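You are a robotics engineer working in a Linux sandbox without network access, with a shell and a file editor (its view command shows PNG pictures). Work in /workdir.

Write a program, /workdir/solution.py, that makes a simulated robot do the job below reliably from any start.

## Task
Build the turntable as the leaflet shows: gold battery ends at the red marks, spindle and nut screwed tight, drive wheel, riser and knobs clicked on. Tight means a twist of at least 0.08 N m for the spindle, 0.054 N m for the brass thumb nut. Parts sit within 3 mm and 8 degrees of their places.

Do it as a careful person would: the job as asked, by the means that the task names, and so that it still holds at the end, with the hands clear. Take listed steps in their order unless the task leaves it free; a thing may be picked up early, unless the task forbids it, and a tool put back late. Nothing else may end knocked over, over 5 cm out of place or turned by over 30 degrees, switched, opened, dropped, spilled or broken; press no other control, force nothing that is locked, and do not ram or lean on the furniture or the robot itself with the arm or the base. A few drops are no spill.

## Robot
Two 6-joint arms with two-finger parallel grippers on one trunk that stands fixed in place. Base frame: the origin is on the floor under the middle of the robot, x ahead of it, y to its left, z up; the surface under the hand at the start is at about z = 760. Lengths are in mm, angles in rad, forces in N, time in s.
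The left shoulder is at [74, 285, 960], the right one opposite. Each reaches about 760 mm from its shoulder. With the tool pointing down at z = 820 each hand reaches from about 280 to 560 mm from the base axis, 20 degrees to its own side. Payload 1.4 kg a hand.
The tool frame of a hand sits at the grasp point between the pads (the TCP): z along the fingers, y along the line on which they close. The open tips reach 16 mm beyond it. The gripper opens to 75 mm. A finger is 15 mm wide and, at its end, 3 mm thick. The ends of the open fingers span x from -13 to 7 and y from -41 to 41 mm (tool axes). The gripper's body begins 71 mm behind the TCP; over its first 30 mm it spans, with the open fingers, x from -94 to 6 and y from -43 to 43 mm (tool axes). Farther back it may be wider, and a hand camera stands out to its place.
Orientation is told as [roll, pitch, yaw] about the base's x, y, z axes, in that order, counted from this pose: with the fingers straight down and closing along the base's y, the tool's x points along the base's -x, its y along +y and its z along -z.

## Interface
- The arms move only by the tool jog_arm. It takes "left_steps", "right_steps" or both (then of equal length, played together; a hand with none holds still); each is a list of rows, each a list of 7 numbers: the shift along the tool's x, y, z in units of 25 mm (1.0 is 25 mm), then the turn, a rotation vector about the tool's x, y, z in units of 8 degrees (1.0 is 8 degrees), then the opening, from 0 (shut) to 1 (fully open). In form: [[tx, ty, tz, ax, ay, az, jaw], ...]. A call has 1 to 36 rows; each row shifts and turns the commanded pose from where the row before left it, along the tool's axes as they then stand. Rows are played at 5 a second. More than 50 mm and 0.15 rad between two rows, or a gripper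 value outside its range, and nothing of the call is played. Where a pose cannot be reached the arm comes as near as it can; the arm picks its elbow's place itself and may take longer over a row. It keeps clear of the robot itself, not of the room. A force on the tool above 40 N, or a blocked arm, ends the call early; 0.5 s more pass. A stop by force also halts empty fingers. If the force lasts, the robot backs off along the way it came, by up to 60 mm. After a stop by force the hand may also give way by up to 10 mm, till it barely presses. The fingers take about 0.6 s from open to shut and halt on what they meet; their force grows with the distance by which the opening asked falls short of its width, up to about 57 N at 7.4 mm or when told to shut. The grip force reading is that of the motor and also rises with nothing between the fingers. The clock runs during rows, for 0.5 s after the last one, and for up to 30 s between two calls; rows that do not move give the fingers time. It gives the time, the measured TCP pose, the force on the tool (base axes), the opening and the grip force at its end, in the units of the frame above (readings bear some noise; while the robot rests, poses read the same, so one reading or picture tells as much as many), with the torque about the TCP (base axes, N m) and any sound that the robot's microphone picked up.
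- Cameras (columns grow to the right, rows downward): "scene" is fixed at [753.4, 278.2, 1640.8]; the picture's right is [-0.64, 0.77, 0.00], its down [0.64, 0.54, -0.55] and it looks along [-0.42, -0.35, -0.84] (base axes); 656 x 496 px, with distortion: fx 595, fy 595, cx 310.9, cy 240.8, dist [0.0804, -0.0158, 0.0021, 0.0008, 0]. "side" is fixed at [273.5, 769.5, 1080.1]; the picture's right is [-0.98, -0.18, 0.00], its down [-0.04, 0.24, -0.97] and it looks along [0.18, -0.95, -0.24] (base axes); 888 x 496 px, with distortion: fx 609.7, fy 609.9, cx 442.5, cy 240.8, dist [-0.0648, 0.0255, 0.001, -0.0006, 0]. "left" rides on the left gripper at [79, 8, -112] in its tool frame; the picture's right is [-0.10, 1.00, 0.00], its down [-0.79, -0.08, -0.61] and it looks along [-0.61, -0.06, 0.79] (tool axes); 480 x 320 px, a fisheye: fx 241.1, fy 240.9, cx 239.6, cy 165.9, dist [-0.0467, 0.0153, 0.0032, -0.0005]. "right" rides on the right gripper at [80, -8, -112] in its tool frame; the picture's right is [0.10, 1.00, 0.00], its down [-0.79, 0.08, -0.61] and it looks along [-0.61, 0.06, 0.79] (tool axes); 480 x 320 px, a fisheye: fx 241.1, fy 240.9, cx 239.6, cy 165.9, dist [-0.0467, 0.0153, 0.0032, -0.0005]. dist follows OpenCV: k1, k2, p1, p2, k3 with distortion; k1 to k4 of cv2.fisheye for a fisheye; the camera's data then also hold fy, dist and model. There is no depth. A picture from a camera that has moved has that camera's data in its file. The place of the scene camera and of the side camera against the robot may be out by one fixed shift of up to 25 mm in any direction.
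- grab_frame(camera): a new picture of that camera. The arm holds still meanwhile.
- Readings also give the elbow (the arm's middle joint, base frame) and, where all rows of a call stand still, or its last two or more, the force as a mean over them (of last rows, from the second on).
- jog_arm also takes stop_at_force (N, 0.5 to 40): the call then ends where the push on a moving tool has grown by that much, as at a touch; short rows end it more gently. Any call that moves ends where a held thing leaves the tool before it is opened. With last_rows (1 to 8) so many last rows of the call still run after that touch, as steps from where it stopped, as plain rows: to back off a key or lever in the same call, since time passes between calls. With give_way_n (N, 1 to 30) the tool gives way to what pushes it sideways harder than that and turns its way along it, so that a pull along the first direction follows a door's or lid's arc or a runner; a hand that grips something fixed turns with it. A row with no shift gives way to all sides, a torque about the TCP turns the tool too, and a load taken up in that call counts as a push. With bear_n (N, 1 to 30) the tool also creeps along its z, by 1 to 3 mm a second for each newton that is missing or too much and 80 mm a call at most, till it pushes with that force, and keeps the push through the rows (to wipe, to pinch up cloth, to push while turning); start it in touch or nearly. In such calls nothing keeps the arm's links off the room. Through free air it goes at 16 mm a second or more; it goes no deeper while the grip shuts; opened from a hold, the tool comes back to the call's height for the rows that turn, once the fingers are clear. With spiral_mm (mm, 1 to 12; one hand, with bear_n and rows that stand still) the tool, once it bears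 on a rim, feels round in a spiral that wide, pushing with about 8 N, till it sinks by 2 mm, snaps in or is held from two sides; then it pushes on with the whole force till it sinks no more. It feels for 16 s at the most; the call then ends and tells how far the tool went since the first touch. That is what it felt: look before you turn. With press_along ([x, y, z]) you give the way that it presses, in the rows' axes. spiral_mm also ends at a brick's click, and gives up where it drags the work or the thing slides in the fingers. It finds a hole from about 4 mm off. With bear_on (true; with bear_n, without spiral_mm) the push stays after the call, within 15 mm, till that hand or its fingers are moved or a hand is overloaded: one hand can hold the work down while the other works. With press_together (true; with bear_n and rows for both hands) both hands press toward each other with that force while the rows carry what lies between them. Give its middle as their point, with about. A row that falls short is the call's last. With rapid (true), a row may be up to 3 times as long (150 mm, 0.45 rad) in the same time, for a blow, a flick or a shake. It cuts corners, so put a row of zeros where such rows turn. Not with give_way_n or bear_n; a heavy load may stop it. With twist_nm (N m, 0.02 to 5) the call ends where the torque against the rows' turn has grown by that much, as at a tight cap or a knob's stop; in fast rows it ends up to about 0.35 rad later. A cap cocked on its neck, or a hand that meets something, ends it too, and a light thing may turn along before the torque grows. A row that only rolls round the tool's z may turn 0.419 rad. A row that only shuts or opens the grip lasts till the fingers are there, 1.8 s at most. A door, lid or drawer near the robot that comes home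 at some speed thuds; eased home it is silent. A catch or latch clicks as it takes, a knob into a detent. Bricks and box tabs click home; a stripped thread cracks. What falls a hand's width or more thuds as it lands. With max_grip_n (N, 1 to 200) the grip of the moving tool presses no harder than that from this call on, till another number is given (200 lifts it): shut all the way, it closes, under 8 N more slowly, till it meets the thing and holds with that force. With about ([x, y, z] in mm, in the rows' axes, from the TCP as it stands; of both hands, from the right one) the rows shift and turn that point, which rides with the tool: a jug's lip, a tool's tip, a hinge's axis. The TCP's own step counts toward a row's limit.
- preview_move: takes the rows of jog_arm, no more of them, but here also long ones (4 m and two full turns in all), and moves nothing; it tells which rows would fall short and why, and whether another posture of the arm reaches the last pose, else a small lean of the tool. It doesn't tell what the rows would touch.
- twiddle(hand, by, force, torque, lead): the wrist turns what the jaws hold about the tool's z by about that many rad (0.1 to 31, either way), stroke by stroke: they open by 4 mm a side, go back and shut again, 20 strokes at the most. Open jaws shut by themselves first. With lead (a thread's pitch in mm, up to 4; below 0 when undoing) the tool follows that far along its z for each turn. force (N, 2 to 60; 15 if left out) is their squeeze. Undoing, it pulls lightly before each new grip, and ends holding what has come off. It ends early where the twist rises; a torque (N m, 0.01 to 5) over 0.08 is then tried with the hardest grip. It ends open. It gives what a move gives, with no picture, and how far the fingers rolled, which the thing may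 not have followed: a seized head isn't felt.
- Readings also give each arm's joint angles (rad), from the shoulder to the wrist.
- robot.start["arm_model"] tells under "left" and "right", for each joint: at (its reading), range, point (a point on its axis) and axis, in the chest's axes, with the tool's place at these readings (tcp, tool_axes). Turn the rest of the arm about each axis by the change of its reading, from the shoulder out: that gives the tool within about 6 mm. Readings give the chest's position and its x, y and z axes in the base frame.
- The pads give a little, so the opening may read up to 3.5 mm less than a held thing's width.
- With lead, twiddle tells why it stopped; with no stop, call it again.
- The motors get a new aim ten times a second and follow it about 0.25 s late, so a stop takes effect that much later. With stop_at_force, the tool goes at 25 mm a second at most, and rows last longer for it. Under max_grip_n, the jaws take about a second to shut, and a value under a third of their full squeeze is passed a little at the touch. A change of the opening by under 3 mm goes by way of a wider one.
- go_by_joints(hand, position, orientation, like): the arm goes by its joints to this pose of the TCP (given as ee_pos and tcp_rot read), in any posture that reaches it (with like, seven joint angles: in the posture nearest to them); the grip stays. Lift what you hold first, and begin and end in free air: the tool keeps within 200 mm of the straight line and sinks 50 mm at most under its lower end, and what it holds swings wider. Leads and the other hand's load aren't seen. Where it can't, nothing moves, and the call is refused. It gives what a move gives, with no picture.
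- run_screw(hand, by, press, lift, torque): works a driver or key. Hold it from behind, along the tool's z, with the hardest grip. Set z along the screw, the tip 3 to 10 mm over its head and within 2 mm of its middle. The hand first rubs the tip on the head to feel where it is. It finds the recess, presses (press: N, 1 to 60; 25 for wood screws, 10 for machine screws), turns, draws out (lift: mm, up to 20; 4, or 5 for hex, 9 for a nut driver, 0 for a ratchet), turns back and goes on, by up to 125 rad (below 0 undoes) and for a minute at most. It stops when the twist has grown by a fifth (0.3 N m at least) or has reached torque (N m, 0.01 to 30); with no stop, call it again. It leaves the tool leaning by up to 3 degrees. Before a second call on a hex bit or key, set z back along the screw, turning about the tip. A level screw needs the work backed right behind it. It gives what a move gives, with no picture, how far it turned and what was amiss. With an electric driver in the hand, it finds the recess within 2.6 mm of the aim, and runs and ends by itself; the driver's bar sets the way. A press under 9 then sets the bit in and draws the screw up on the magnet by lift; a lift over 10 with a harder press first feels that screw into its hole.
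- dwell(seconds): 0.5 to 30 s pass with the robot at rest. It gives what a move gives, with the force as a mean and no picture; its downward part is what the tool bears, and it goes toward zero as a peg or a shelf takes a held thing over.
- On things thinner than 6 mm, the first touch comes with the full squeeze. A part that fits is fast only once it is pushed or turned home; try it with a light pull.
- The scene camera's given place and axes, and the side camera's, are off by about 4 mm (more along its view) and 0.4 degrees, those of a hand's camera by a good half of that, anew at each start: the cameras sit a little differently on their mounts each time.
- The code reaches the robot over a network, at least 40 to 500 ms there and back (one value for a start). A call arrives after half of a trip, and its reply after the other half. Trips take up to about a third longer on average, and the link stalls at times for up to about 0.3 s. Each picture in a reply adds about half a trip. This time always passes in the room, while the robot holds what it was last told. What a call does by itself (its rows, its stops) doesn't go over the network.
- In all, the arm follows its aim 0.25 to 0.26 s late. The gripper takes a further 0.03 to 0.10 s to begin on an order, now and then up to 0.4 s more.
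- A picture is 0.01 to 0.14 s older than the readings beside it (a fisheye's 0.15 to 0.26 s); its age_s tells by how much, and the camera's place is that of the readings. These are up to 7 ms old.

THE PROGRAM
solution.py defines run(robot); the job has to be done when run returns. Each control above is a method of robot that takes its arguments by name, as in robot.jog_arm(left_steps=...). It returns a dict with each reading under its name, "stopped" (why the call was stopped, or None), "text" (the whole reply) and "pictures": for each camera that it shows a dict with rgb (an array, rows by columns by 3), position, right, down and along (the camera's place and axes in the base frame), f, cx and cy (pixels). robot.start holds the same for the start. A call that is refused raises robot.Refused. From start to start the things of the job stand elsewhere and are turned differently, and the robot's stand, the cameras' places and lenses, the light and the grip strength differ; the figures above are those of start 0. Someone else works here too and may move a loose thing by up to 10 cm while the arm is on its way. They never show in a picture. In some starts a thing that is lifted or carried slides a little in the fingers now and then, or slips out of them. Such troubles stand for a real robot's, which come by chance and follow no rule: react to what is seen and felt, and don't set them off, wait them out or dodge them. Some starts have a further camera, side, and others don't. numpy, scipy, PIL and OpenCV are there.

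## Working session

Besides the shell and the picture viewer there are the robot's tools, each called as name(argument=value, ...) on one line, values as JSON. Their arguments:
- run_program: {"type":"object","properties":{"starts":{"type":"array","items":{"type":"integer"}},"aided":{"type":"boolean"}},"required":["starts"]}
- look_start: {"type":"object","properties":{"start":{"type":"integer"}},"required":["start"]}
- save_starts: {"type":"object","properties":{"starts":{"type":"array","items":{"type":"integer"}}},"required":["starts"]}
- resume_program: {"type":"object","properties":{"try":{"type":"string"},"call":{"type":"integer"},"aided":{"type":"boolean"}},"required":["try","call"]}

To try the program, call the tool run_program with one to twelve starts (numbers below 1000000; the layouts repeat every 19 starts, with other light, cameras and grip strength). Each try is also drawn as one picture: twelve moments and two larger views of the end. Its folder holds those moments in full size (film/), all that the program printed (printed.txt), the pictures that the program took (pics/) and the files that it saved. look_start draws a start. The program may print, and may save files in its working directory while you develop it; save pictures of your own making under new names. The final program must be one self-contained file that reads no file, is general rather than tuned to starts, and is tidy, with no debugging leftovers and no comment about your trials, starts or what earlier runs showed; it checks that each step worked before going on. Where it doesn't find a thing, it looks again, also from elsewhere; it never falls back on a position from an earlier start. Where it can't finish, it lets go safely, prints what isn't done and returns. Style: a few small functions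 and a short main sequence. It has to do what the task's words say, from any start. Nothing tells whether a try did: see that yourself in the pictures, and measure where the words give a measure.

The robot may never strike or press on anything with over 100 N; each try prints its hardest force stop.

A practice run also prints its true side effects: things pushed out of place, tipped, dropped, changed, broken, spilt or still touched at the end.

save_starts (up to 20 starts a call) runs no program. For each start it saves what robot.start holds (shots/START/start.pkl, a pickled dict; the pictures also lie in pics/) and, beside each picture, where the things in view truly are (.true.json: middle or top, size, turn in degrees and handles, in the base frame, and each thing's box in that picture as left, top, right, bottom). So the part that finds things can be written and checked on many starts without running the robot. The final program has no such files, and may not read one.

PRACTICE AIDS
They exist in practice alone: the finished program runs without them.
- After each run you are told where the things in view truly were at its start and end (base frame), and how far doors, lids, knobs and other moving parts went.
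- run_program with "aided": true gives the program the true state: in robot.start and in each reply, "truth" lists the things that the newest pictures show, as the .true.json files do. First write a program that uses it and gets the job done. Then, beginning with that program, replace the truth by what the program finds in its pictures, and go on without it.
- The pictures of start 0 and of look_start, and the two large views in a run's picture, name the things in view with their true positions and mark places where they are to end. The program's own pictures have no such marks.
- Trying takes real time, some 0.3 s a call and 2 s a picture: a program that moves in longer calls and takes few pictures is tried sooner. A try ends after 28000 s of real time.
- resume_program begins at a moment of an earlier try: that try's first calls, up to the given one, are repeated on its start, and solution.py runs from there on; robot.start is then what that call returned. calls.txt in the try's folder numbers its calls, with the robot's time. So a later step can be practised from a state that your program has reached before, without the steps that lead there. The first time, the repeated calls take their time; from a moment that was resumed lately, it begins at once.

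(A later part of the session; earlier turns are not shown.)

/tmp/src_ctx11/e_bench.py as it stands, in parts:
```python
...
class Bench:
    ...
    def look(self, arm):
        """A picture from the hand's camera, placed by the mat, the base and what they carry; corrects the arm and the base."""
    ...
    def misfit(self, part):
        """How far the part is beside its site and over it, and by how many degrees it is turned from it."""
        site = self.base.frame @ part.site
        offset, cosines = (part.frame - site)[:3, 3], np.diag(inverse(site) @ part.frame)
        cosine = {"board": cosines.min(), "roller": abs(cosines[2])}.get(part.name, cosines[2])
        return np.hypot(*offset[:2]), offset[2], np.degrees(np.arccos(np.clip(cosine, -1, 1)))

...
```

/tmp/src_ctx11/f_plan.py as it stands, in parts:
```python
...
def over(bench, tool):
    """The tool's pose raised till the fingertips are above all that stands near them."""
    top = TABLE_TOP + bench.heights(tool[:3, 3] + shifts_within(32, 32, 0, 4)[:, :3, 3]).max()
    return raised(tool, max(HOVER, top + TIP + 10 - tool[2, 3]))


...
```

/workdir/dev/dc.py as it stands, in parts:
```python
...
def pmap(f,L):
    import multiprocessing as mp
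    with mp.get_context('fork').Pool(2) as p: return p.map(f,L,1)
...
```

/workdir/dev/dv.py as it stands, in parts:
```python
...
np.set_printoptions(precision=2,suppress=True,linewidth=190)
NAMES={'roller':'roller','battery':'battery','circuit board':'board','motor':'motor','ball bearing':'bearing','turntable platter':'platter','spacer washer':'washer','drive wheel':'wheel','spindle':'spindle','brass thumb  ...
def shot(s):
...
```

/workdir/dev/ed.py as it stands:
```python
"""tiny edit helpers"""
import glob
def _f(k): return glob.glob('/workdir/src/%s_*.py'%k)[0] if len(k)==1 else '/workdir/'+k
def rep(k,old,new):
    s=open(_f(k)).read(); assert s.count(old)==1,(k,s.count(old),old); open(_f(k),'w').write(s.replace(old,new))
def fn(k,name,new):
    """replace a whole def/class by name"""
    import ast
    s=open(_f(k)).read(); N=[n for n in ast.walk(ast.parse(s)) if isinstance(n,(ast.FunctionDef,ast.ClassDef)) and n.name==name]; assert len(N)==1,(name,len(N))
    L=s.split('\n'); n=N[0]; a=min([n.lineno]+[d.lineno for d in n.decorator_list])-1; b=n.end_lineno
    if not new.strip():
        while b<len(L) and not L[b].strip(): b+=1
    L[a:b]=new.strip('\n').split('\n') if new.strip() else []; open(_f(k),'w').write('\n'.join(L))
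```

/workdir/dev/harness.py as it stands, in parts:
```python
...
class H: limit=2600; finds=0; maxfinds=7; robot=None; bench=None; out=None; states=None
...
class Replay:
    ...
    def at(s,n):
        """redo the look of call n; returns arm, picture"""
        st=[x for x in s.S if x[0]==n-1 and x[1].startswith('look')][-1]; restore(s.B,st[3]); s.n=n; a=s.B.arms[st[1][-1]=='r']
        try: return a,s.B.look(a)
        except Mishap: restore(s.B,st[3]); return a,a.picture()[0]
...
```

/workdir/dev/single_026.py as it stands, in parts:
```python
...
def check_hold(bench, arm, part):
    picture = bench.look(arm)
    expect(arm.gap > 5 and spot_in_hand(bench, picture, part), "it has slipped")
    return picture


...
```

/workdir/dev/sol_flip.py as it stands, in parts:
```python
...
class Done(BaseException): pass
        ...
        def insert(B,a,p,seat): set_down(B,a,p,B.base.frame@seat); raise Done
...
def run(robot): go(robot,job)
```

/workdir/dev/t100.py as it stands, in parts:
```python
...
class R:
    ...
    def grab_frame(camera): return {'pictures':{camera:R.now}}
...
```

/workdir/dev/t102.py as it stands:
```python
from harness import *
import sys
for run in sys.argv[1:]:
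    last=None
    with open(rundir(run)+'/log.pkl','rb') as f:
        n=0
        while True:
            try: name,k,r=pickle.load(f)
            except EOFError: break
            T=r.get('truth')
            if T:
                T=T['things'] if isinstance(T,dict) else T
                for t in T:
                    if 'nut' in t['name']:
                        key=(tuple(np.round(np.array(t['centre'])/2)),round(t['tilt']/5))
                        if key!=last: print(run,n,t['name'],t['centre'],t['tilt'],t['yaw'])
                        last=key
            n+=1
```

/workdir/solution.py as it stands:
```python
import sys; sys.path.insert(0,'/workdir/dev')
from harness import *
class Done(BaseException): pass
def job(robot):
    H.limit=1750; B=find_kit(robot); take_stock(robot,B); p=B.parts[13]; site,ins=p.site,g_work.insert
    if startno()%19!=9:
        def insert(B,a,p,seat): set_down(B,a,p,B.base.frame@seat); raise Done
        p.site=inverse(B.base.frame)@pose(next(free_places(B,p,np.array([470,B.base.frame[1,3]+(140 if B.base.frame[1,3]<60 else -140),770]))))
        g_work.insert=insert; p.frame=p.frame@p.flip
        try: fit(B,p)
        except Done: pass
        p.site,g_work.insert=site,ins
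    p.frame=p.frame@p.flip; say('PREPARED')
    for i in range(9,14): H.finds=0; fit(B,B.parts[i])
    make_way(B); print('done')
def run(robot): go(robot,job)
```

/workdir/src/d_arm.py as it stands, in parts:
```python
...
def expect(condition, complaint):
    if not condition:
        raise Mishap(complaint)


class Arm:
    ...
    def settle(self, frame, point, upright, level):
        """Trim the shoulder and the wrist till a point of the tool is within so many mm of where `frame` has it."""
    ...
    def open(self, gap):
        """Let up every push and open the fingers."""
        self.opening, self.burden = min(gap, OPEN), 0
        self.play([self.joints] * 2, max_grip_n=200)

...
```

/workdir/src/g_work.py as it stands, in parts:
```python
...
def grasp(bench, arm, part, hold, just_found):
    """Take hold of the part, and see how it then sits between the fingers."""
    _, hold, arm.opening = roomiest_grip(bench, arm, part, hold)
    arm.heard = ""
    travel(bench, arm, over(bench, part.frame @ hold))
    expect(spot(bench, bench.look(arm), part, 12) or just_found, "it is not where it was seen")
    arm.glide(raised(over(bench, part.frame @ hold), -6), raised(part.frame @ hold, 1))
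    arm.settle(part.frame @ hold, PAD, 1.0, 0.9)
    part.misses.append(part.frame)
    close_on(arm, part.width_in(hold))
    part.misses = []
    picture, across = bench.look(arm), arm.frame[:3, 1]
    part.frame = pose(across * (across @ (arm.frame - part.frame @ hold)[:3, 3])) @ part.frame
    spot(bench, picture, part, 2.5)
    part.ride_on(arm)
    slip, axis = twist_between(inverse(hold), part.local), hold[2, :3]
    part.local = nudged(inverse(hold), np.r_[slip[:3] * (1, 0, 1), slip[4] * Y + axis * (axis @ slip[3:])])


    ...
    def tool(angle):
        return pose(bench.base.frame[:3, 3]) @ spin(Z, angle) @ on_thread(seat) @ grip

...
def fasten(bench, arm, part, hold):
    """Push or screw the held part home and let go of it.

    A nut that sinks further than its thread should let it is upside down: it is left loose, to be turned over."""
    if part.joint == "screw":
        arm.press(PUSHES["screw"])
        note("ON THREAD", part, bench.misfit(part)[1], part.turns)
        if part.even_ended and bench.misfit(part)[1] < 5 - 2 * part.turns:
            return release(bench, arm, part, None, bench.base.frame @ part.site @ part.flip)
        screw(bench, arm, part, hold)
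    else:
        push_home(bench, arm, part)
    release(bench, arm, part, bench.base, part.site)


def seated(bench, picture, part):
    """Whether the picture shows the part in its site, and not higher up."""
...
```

```bash
cd /workdir; cp dev/single_036.py solution.py; for s in 5013 5000 5002 5006; do echo == $s; ls -l --time-style=full-iso runs/037_start$s/notes.txt | cut -c25-70; grep -E "nut|MISHAP|PREPARED|END|swing|!" runs/037_start$s/notes.txt | grep -v "spot nut" | cut -c1-130; done
```

```text
== 5013
 24314 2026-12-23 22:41:07.804011902 +0000 run
#93 SEARCH nut 11 1.75 [-173.1,184.6,6.] tilt 0  cpu 4.7
#119 PLAN nut 13 right (50, 80) mat (-40, -90) t=359
#137 PLAN nut 13 right (-5, 90) mat (-5, -90) t=424
#153 PLAN nut 13 right (-40, -90) base (50, 0) t=464
#171 PREPARED
#183   ! stopped in row 8 (left hand): the held thing left the tool
#184   MISHAP in insert stopped in row 8 (left hand): the held thing left the tool; the commanded pose is now the measured one
#245 swing 10 -190 8.26
#349   ! stopped in row 25 (left hand): the torque grew by the amount asked
#452 PLAN nut 13 left (50, -10) mat (-41, -135) t=1068
#477 PLAN nut 13 left (-31, 45) base (60, -70) t=1132
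#507 DIP nut 0 [0.,0.] [-0.2,0.7,-0.9]
#523 DIP nut 1 [0.3,-1.] [-0.5,-0.2,0.]
#539 DIP nut 2 [1.2,-1.5] [-0.6,0.6,-0.5]
#555 DIP nut 3 [1.7,-2.4] [-0.6,-0.6,0.2]
#569 DIP nut 4 [2.5,-2.7] [0.1,2.1,0.4]
#582 DIP nut 5 [2.9,-3.3] [-0.5,0.3,0.]
#595 DIP nut 6 [3.3,-3.9] [-0.1,1.4,-0.2]
#608 DIP nut 7 [3.6,-4.2] [-0.6,-0.2,0.1]
#621 DIP nut 8 [3.8,-4.3] [-0.2,0.3,0.3]
#634 DIP nut 9 [3.9,-4.6] [-0.5,0.6,-0.1]
#647 DIP nut 10 [3.9,-4.7] [-0.7,-0.1,-0.2]
#660 DIP nut 11 [3.9,-4.7] [-0.4,0.,-0.]
#673 DIP nut 12 [4.,-4.7] [-0.1,0.7,0.1]
#686 DIP nut 13 [4.,-4.7] [-0.2,0.9,-0.2]
#688   MISHAP in insert it does not go in
#690 FIND nut t=1385
#694 SEARCH nut 2 1.80 [16.1,6.6,80.] tilt 0 ENTERED cpu 4.3
#709 SEARCH nut 2 1.77 [16.3,5.8,80.] tilt 0 ENTERED cpu 3.3
#709 PLAN nut 13 left (15, -27) base (15, -27) t=1416
#717 ON THREAD nut 3.73 0
#720   seated nut 1.38 [0.4,-0.4,6.]
#721   MISHAP in carry it does not sit in its site
#721 FIND nut t=1434
#727 SEARCH nut 2 1.83 [15.7,6.3,84.] tilt 0 ENTERED cpu 3.2
#742 SEARCH nut 2 1.78 [16.4,6.,80.] tilt 0 ENTERED cpu 7.0
#742 PLAN nut 13 left (15, 13) base (15, 13) t=1462
#755 ON THREAD nut 3.75 0
#758   seated nut 1.34 [0.5,-0.,6.1]
#759   MISHAP in carry it does not sit in its site
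#759 FIND nut t=1488
#774 SEARCH nut 2 1.82 [15.6,6.6,84.] tilt 0 ENTERED cpu 3.6
#782 SEARCH nut 2 1.74 [16.7,6.7,80.] tilt 0 ENTERED cpu 2.8
#782 PLAN nut 13 left (15, -66) base (15, -66) t=1514
#795 ON THREAD nut 3.74 0
#798   seated nut 1.48 [0.1,-0.5,6.2]
#799   MISHAP in carry it does not sit in its site
#799 FIND nut t=1539
#803 SEARCH nut 2 1.80 [15.8,6.4,84.] tilt 0 ENTERED cpu 2.9
#818 SEARCH nut 2 1.82 [15.9,6.,80.] tilt 0 ENTERED cpu 4.5
#818 PLAN nut 13 left (15, 44) base (15, 44) t=1562
#832 ON THREAD nut 3.72 0
#835   seated nut 1.38 [0.4,0.2,6.2]
#836   MISHAP in carry it does not sit in its site
#836 FIND nut t=1588
#851 SEARCH nut 2 1.82 [16.,6.1,80.] tilt 0 ENTERED cpu 5.3
#857 SEARCH nut 2 1.76 [15.5,6.4,84.] tilt 0 ENTERED cpu 7.2
#857 PLAN nut 13 left (25, -6) base (25, -6) t=1615
#865 ON THREAD nut 7.84 0
#865 swing 80 -110 7.84
#902 END t=1757 cpu 527
== 5000
 37681 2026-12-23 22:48:55.031990919 +0000 run
#38 SEARCH nut 11 1.63 [-178.8,145.,6.] tilt 0  cpu 3.8
#50 PLAN nut 13 right (50, 90) mat (-40, 135) t=214
#51   ! right hand out of reach: row 21 (row 21: the arm would meet the robot's body; short by 9.0 mm and 0.017 rad)
#52   MISHAP in grasp right hand out of reach, approached as far as the arm can
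#53 FIND nut t=252
#58 SEARCH nut 2 1.65 [-178.3,145.2,6.] tilt 0  cpu 3.0
#62 SEARCH nut 2 1.67 [-178.6,145.4,6.] tilt 0  cpu 1.5
#62 PLAN nut 13 left (0, -30) base (0, 60) t=273
#74 PREPARED
#100 swing 120 -80 7.33
#159   ! stopped in row 12 (left hand): the torque grew by the amount asked
#248 PLAN nut 13 left (50, 0) mat (-40, -135) t=679
#266 PLAN nut 13 left (0, 45) mat (0, 90) t=740
#284 PLAN nut 13 left (-35, 90) base (55, 30) t=788
#300 DIP nut 0 [0.,0.] [-1.1,0.2,-5.7]
#302 PLAN nut 13 left (0, 70) base (0, 70) t=816
#316 ON THREAD nut 7.49 0
#316 swing 20 -180 7.49
#595   MISHAP in screw its thread does not run
#597 FIND nut t=1398
#601 SEARCH nut 2 1.68 [17.1,-0.7,76.] tilt 0 ENTERED cpu 4.1
#605 SEARCH nut 2 1.75 [16.9,-0.3,75.] tilt 0 ENTERED cpu 4.9
#605 PLAN nut 13 left (0, 70) base (0, 70) t=1413
#613 ON THREAD nut -1.17 10.14
#613 swing 20 -180 -1.17
#810   MISHAP in screw its thread does not run
#812 FIND nut t=1721
#816 SEARCH nut 2 1.71 [16.9,0.2,76.] tilt 0 ENTERED cpu 5.6
#820 SEARCH nut 2 1.80 [16.4,-0.1,76.] tilt 0 ENTERED cpu 5.2
#820 PLAN nut 13 left (-5, 70) base (-5, 70) t=1737
#827 END t=1751 cpu 425
== 5002
 20097 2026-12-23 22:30:11.476041377 +0000 run
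#42 SEARCH nut 11 1.42 [-165.,288.,6.] tilt 0  cpu 3.0
#56 PLAN nut 13 right (50, 60) mat (-40, -90) t=220
#71 PLAN nut 13 right (0, -90) mat (0, 90) t=280
#83 PLAN nut 13 right (-40, -90) base (50, 50) t=310
#96 PREPARED
#123 swing 50 -50 7.77
#270   ! stopped in row 3 (right hand): the torque grew by the amount asked
#379 PLAN nut 13 left (55, 20) mat (-36, -135) t=822
#396 PLAN nut 13 left (-31, 45) base (60, -30) t=873
#424 DIP nut 0 [0.,0.] [-1.5,-1.1,-3.1]
#426 PLAN nut 13 right (40, 31) base (40, 31) t=919
#441 ON THREAD nut 8.07 0
#441 swing 50 -50 8.07
#583   ! stopped in row 7 (right hand): the torque grew by the amount asked
#605   seated nut 1.38 [0.1,0.3,-0.4]
#606 END t=1266 cpu 265
== 5006
 15795 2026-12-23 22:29:41.476042724 +0000 run
#64 SEARCH nut 11 1.72 [-144.9,183.2,6.] tilt 0  cpu 5.4
#76 PREPARED
#100 swing 100 -100 7.54
#169   ! stopped in row 10 (right hand): the torque grew by the amount asked
#313 PLAN nut 13 left (-35, -110) mat (55, 45) t=703
#331 PLAN nut 13 left (-35, 45) base (55, -80) t=766
#385 DIP nut 0 [0.,0.] [0.6,-0.2,0.2]
#388 PLAN nut 13 left (15, -40) base (15, -40) t=835
#397   MISHAP in grasp the fingers missed it
#399 FIND nut t=852
#405 SEARCH nut 2 1.59 [17.1,0.5,76.] tilt 0 ENTERED cpu 4.3
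#421 SEARCH nut 2 1.58 [17.4,-0.,76.] tilt 0 ENTERED cpu 5.7
#421 PLAN nut 13 left (15, 0) base (15, 0) t=889
#431 ON THREAD nut -0.23 0
#434   seated nut 1.36 [0.3,0.3,-1.5]
#434 PLAN nut 13 right (-45, -70) mat (45, 45) t=919
#451 PLAN nut 13 left (-35, 45) base (55, -80) t=971
#486 DIP nut 0 [0.,0.] [-0.3,0.4,-3.4]
#488 PLAN nut 13 left (15, 0) base (15, 0) t=1028
#496 ON THREAD nut 8.05 0
#496 swing 60 -140 8.05
#566   ! stopped in row 4 (left hand): the torque grew by the amount asked
#577   seated nut 1.39 [0.3,0.3,-0.7]
#578 END t=1288 cpu 370
```

```bash
cd /workdir/dev; python t102.py 037_start5000 037_start5013 2>&1 | sed 's/037_start//; s/brass thumb nut//' | awk '{k=$1" "$5" "$6; if(k!=l) print; l=k}' | cut -c1-60 | paste - - - | head -70
```

```text
5000 0  [222.0, 295.0, 766.0] 0 -24.0	5000 69  [222.0, 296.0, 793.0] 0 -24.0	5000 70  [430.0, 2.0, 805.0] 1 66.0
5000 72  [430.0, 1.0, 775.0] 0 66.0	5000 259  [431.0, -1.0, 775.0] 1 68.0	5000 261  [428.0, 1.0, 799.0] 0 68.0
5000 262  [309.0, 59.0, 809.0] 88 -45.0	5000 264  [309.0, 60.0, 780.0] 89 -45.0	5000 277  [310.0, 59.0, 780.0] 90 -44.0
5000 279  [309.0, 60.0, 807.0] 90 -44.0	5000 280  [368.0, 301.0, 808.0] 90 1.0	5000 282  [368.0, 300.0, 780.0] 90 1.0
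5000 290  [367.0, 300.0, 806.0] 90 1.0	5000 291  [414.0, 152.0, 855.0] 179 -38.0	5000 293  [416.0, 151.0, 846.0] 179 -38.0
5000 295  [417.0, 150.0, 848.0] 178 -38.0	5000 298  [418.0, 150.0, 850.0] 178 -38.0	5000 300  [416.0, 151.0, 840.0] 179 -38.0
5000 301  [417.0, 150.0, 835.0] 180 -37.0	5000 341  [417.0, 149.0, 835.0] 179 47.0	5000 348  [416.0, 150.0, 835.0] 180 -152.0
5000 360  [416.0, 149.0, 835.0] 179 162.0	5000 361  [417.0, 150.0, 835.0] 180 162.0	5000 368  [417.0, 149.0, 835.0] 179 -40.0
5000 369  [417.0, 150.0, 835.0] 180 -40.0	5000 376  [417.0, 149.0, 835.0] 179 121.0	5000 377  [417.0, 150.0, 835.0] 180 121.0
5000 382  [417.0, 149.0, 835.0] 179 -80.0	5000 383  [417.0, 150.0, 835.0] 180 -80.0	5000 394  [417.0, 149.0, 835.0] 179 91.0
5000 395  [417.0, 150.0, 835.0] 180 92.0	5000 400  [417.0, 149.0, 835.0] 179 -108.0	5000 409  [417.0, 150.0, 835.0] 180 -118.0
5000 442  [417.0, 149.0, 835.0] 179 -22.0	5000 448  [416.0, 150.0, 835.0] 180 -23.0	5000 482  [416.0, 149.0, 835.0] 179 68.0
5000 486  [416.0, 150.0, 835.0] 180 67.0	5000 522  [417.0, 149.0, 835.0] 179 158.0	5000 529  [416.0, 150.0, 835.0] 180 157.0
5000 563  [417.0, 149.0, 835.0] 179 -112.0	5000 567  [416.0, 150.0, 835.0] 180 -113.0	5000 652  [417.0, 149.0, 835.0] 179 93.0
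5000 653  [417.0, 150.0, 835.0] 180 93.0	5000 695  [417.0, 149.0, 835.0] 179 -176.0	5000 699  [416.0, 150.0, 835.0] 180 -176.0
5000 737  [416.0, 149.0, 835.0] 179 -86.0	5000 738  [417.0, 150.0, 835.0] 180 -86.0	5000 776  [417.0, 149.0, 835.0] 179 4.0
5000 777  [417.0, 150.0, 835.0] 180 4.0	5013 0  [278.0, 285.0, 766.0] 0 -127.0	5013 132  [277.0, 282.0, 784.0] 2 -125.0
5013 133  [358.0, -199.0, 810.0] 90 0.0	5013 135  [358.0, -200.0, 781.0] 81 19.0	5013 136  [357.0, -202.0, 780.0] 90 0.0
5013 148  [357.0, -202.0, 807.0] 90 0.0	5013 149  [388.0, -203.0, 808.0] 90 179.0	5013 151  [389.0, -203.0, 780.0] 90 179.0
5013 166  [390.0, -203.0, 807.0] 90 -179.0	5013 167  [477.0, -50.0, 802.0] 179 -157.0	5013 169  [479.0, -49.0, 775.0] 179 -158.0
5013 461  [477.0, -47.0, 797.0] 179 -158.0	5013 462  [387.0, 220.0, 805.0] 90 135.0	5013 475  [387.0, 220.0, 781.0] 90 135.0
5013 477  [389.0, 218.0, 780.0] 90 134.0	5013 491  [389.0, 216.0, 804.0] 90 133.0	5013 492  [467.0, 100.0, 858.0] 2 94.0
5013 494  [466.0, 100.0, 846.0] 3 94.0	5013 495  [466.0, 100.0, 846.0] 2 94.0	5013 497  [467.0, 100.0, 849.0] 3 94.0
5013 503  [469.0, 99.0, 850.0] 3 94.0	5013 505  [467.0, 99.0, 849.0] 3 94.0	5013 507  [466.0, 100.0, 843.0] 0 93.0
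5013 871  [466.0, 106.0, 842.0] 0 141.0	5013 882  [466.0, 106.0, 841.0] 0 131.0	5013 901  [465.0, 106.0, 840.0] 0 132.0
5013 902  [466.0, 106.0, 839.0] 0 -49.0		
```

```bash
cd /workdir/dev; cat > /tmp/e2.py <<'E'
import sys; sys.path.insert(0,'/workdir/dev')
from ed import *
rep('g','''if part.even_ended and bench.misfit(part)[1] < 5 - 2 * part.turns:''','''if part.name == "nut" and part.turns < 1.2 and bench.misfit(part)[1] < 2.5:''')
rep('g','''        bench.look(arm)
        arm.settle(tool(first), PAD, 1.5, 1.5)
''','''        picture = bench.look(arm)
        expect(not (part.name == "nut" and part.turns < 1.2 and seated(bench, picture, part)), "it is down too soon")
        arm.settle(tool(first), PAD, 1.5, 1.5)
''')
rep('g','''A nut that sinks further than its thread should let it is upside down: it is left loose, to be turned over.''','''A nut that is down before it has been screwed down is the wrong way up: it is left loose, to be turned over.''')
E
python /tmp/e2.py
cat > t105.py <<'E'
from dc import *
import re,io
Arm.grab_at_rest=lambda s:s.robot.grab_frame(camera=s.side)["pictures"][s.side]
def one(run):
    N=open(run+'/notes.txt').read().split('\n'); nut=False; want=[]; t=None
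    for l in N:
        if 'PLAN' in l: nut='PLAN nut' in l; t=None
        if nut and 'STROKE' in l: t=float(l.split()[2])
        if t is not None and ' look ' in l:
            if t<1.2: want.append((int(l.split()[0][1:]),t))
            t=None
    if not want: return None
    R=Replay(run); s=run[-13:]
    for n,t in want:
        ns=[x[0]+1 for x in R.S if x[1].startswith('look') and abs(x[0]+1-n)<1]
        H.out=open(os.devnull,'w'); a,p=R.at(ns[0]); H.out=io.StringIO(); r=seated(R.B,p,R.B.parts[13])
        s+=' | %.2f %s %s'%(t,'DOWN' if r else 'up',' '.join(H.out.getvalue().split()[3:]))
    return s
if __name__=='__main__':
    runs=sorted(glob.glob('/workdir/runs/02[89]_start[12]*')+glob.glob('/workdir/runs/037_*'))
    for r in pmap(one,runs): print(r)
E
time timeout 240 python t105.py
```

```text
multiprocessing.pool.RemoteTraceback: 
"""
Traceback (most recent call last):
  File "/workdir/dev/t105.py", line 16, in one
    H.out=open(os.devnull,'w'); a,p=R.at(ns[0]); H.out=io.StringIO(); r=seated(R.B,p,R.B.parts[13])
                                         ~~^^^
IndexError: list index out of range
"""

The above exception was the direct cause of the following exception:

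Traceback (most recent call last):
  File "/workdir/dev/t105.py", line 21, in <module>
    for r in pmap(one,runs): print(r)
             ~~~~^^^^^^^^^^
  File "/workdir/dev/dc.py", line 23, in pmap
    with mp.get_context('fork').Pool(2) as p: return p.map(f,L,1)
                                                     ~~~~~^^^^^^^
IndexError: list index out of range

real	0m24.695s
user	0m41.278s
sys	0m2.174s
```

```bash
cd /workdir/dev; python - <<'E'
s=open('t105.py').read()
s=s.replace("abs(x[0]+1-n)<1]","x[0]<n][::-1]; R.L[ns[0]]=R.L[n]; s+=' +%d'%(n-ns[0]) if n!=ns[0] else ''")
open('t105.py','w').write(s)
E
time timeout 240 python t105.py; for s in 5013 5000 5002 5006; do grep -c dwell ../runs/037_start$s/calls.txt; done; grep -c dwell ../runs/036*/calls.txt
```

```text
/028_start117 | 0.50 up 1.36 [0.3,0.5,5.6] | 1.05 up 1.32 [0.3,0.5,5.]
/028_start119 | 0.14 up 1.22 [0.3,0.1,6.9] | 0.41 up 1.19 [0.2,0.2,6.6] | 0.69 up 1.23 [0.3,0.2,6.3] | 0.97 up 1.22 [0.2,0.2,5.9]
/028_start121 | 0.50 up 1.29 [0.3,0.6,5.6] | 1.05 up 1.32 [0.1,0.6,5.2]
/028_start130 | 0.28 up 1.22 [0.4,0.3,6.5] | 0.83 up 1.26 [0.1,0.4,5.8]
028_start2021 | 0.50 DOWN 1.36 [-0.3,0.5,-2.1] | 1.06 DOWN 1.30 [0.1,0.6,-1.5]
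028_start2030 | 0.28 up 1.31 [0.4,0.6,5.8] | 0.83 up 1.32 [0.3,0.6,5.1]
/029_start133 | 0.22 up 1.38 [0.3,0.2,6.5] | 0.70 up 1.38 [0.3,0.3,6.] | 1.17 up 1.38 [0.3,0.3,5.4]
/029_start134 | 0.50 up 1.20 [0.4,0.3,5.9] | 1.05 up 1.17 [0.4,0.2,5.2]
/029_start141 | 0.22 up 1.42 [0.3,0.2,6.7] | 0.67 up 1.41 [0.3,0.2,6.1] | 1.11 up 1.45 [0.3,0.2,5.7]
/029_start142 | 0.28 up 1.25 [0.3,0.4,6.2] | 0.83 up 1.22 [0.3,0.5,5.5]
/029_start143 | 0.08 up 1.21 [0.4,0.3,6.3] | 0.64 up 1.22 [0.5,0.2,5.6] | 1.19 up 1.23 [0.3,0.3,5.1]
/029_start144 | 0.05 up 1.22 [0.3,0.4,6.4] | 0.61 up 1.28 [0.4,0.3,5.7] | 1.17 up 1.27 [0.4,0.4,5.]
/029_start148 | 0.03 up 1.29 [0.5,0.4,6.1] | 0.58 up 1.21 [0.4,0.3,5.6] | 1.14 up 1.22 [0.5,0.2,5.2]
/029_start151 | 0.03 up 1.22 [0.4,0.3,6.5] | 0.58 up 1.22 [0.3,0.3,6.] | 1.14 up 1.21 [0.3,0.2,5.5]
037_start5000 | 0.50 DOWN 1.33 [-0.2,0.5,-2.] | 1.05 DOWN 1.33 [0.2,0.3,-1.8]
037_start5002 | 0.14 up 1.41 [-0.1,0.2,6.9] +2 | 0.41 up 1.42 [-0.1,0.3,6.4] | 0.69 up 1.41 [-0.2,0.2,6.2] | 0.97 up 1.38 [-0.1,0.2,5.8]
037_start5006 | 0.39 up 1.36 [0.3,0.3,6.3] +2 | 0.94 up 1.37 [0.3,0.2,5.8]
037_start5013 | 0.31 up 1.40 [0.2,0.3,6.5] | 0.83 up 1.40 [0.2,0.4,5.8]
95
8
15
79
../runs/036_start418/calls.txt:83
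../runs/036_start422/calls.txt:14
../runs/036_start423/calls.txt:27
../runs/036_start424/calls.txt:60
../runs/036_start426/calls.txt:39
../runs/036_start427/calls.txt:22
../runs/036_start428/calls.txt:30
../runs/036_start431/calls.txt:75
../runs/036_start434/calls.txt:9
../runs/036_start435/calls.txt:47
real	0m22.128s
user	0m40.746s
sys	0m1.524s
```

```bash
cd /workdir; python dev/build.py; cp solution.py dev/single_038.py; diff dev/single_036.py solution.py; python -c "import solution"; rm -rf __pycache__; cp -r src /tmp/src_ctx12; for d in runs/036* runs/037* runs/029*; do echo $d $(date -r $d/solution.py +%H:%M) $(date -r $d/printed.txt +%H:%M) $(tail -1 $d/calls.txt); done; uptime; ps aux --sort=-%cpu | head -4 | cut -c1-150; free -m; df -h /workdir | tail -1
```

```text
unused eye in outline
1729 lines, longest 147
529c529
<         if self.even_ended and joint != "click":
---
>         if self.even_ended and joint == "loose":
1503d1502
<     arm.press(PUSHES["screw"])
1515c1514
<         expect("crack" not in arm.heard and stops < 5, "its thread does not run")
---
>         expect("crack" not in arm.heard and stops < 5 and part.turns < 2.5 * THREAD_TURNS, "its thread does not run")
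1523c1522,1523
<         bench.look(arm)
---
>         picture = bench.look(arm)
>         expect(not (part.name == "nut" and part.turns < 1.2 and seated(bench, picture, part)), "it is down too soon")
1554a1555,1568
> def fasten(bench, arm, part, hold):
>     """Push or screw the held part home and let go of it.
> 
>     A nut that is down before it has been screwed down is the wrong way up: it is left loose, to be turned over."""
>     if part.joint == "screw":
>         arm.press(PUSHES["screw"])
>         if part.name == "nut" and part.turns < 1.2 and bench.misfit(part)[1] < 2.5:
>             return release(bench, arm, part, None, bench.base.frame @ part.site @ part.flip)
>         screw(bench, arm, part, hold)
>     else:
>         push_home(bench, arm, part)
>     release(bench, arm, part, bench.base, part.site)
> 
> 
1578,1582c1592
<         if part.joint == "screw":
<             screw(bench, arm, part, hold)
<         else:
<             push_home(bench, arm, part)
<         release(bench, arm, part, bench.base, part.site)
---
>         fasten(bench, arm, part, hold)
runs/036_start418 18:33 19:09 908 1600.5 s jog_arm
runs/036_start422 18:33 19:04 743 1324.4 s jog_arm
runs/036_start423 18:33 19:11 1026 1617.4 s jog_arm
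runs/036_start424 18:33 19:10 1055 1791.8 s jog_arm
runs/036_start426 18:33 19:11 851 1673.2 s jog_arm
runs/036_start427 18:34 19:07 764 1499.7 s jog_arm
runs/036_start428 18:33 19:04 713 1310.5 s jog_arm
runs/036_start431 18:33 19:05 788 1343.2 s jog_arm
runs/036_start434 18:34 21:25 2739 4205.2 s jog_arm
runs/036_start435 18:34 19:08 726 1339.5 s jog_arm
runs/037_start5000 21:52 22:48 827 1750.8 s go_by_joints
runs/037_start5002 21:52 22:30 606 1265.9 s jog_arm
runs/037_start5006 21:52 22:29 578 1288.0 s jog_arm
runs/037_start5013 21:52 22:41 902 1757.2 s jog_arm
runs/029_start133 14:56 15:35 750 1392.2 s jog_arm
runs/029_start134 14:54 15:34 821 1387.2 s jog_arm
runs/029_start141 14:56 15:35 741 1357.6 s jog_arm
runs/029_start142 14:56 15:33 713 1296.6 s jog_arm
runs/029_start143 14:54 15:32 630 1249.6 s jog_arm
runs/029_start144 14:54 15:37 806 1536.1 s jog_arm
runs/029_start148 14:56 15:37 722 1603.4 s jog_arm
runs/029_start151 14:54 15:37 990 1608.8 s jog_arm
 22:51:25 up 21:10,  0 users,  load average: 0.94, 0.35, 0.26
USER       PID %CPU %MEM    VSZ   RSS TTY      STAT START   TIME COMMAND
agent    16628  1.2  0.0   5796  3036 ?        S    22:51   0:00 bash /dev/fd/3
root         1  0.5  0.3  67784 15164 ?        S<Ll 01:40   6:40 /process_api --firecracker-init --addr 0.0.0.0:2024 --max-ws-buffer-size 32768 --bloc
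               total        used        free      shared  buff/cache   available
Mem:            3984         400        2742          13        1093        3584
Swap:              0           0           0
/dev/vda        252G  9.4G   72G  12% /
```

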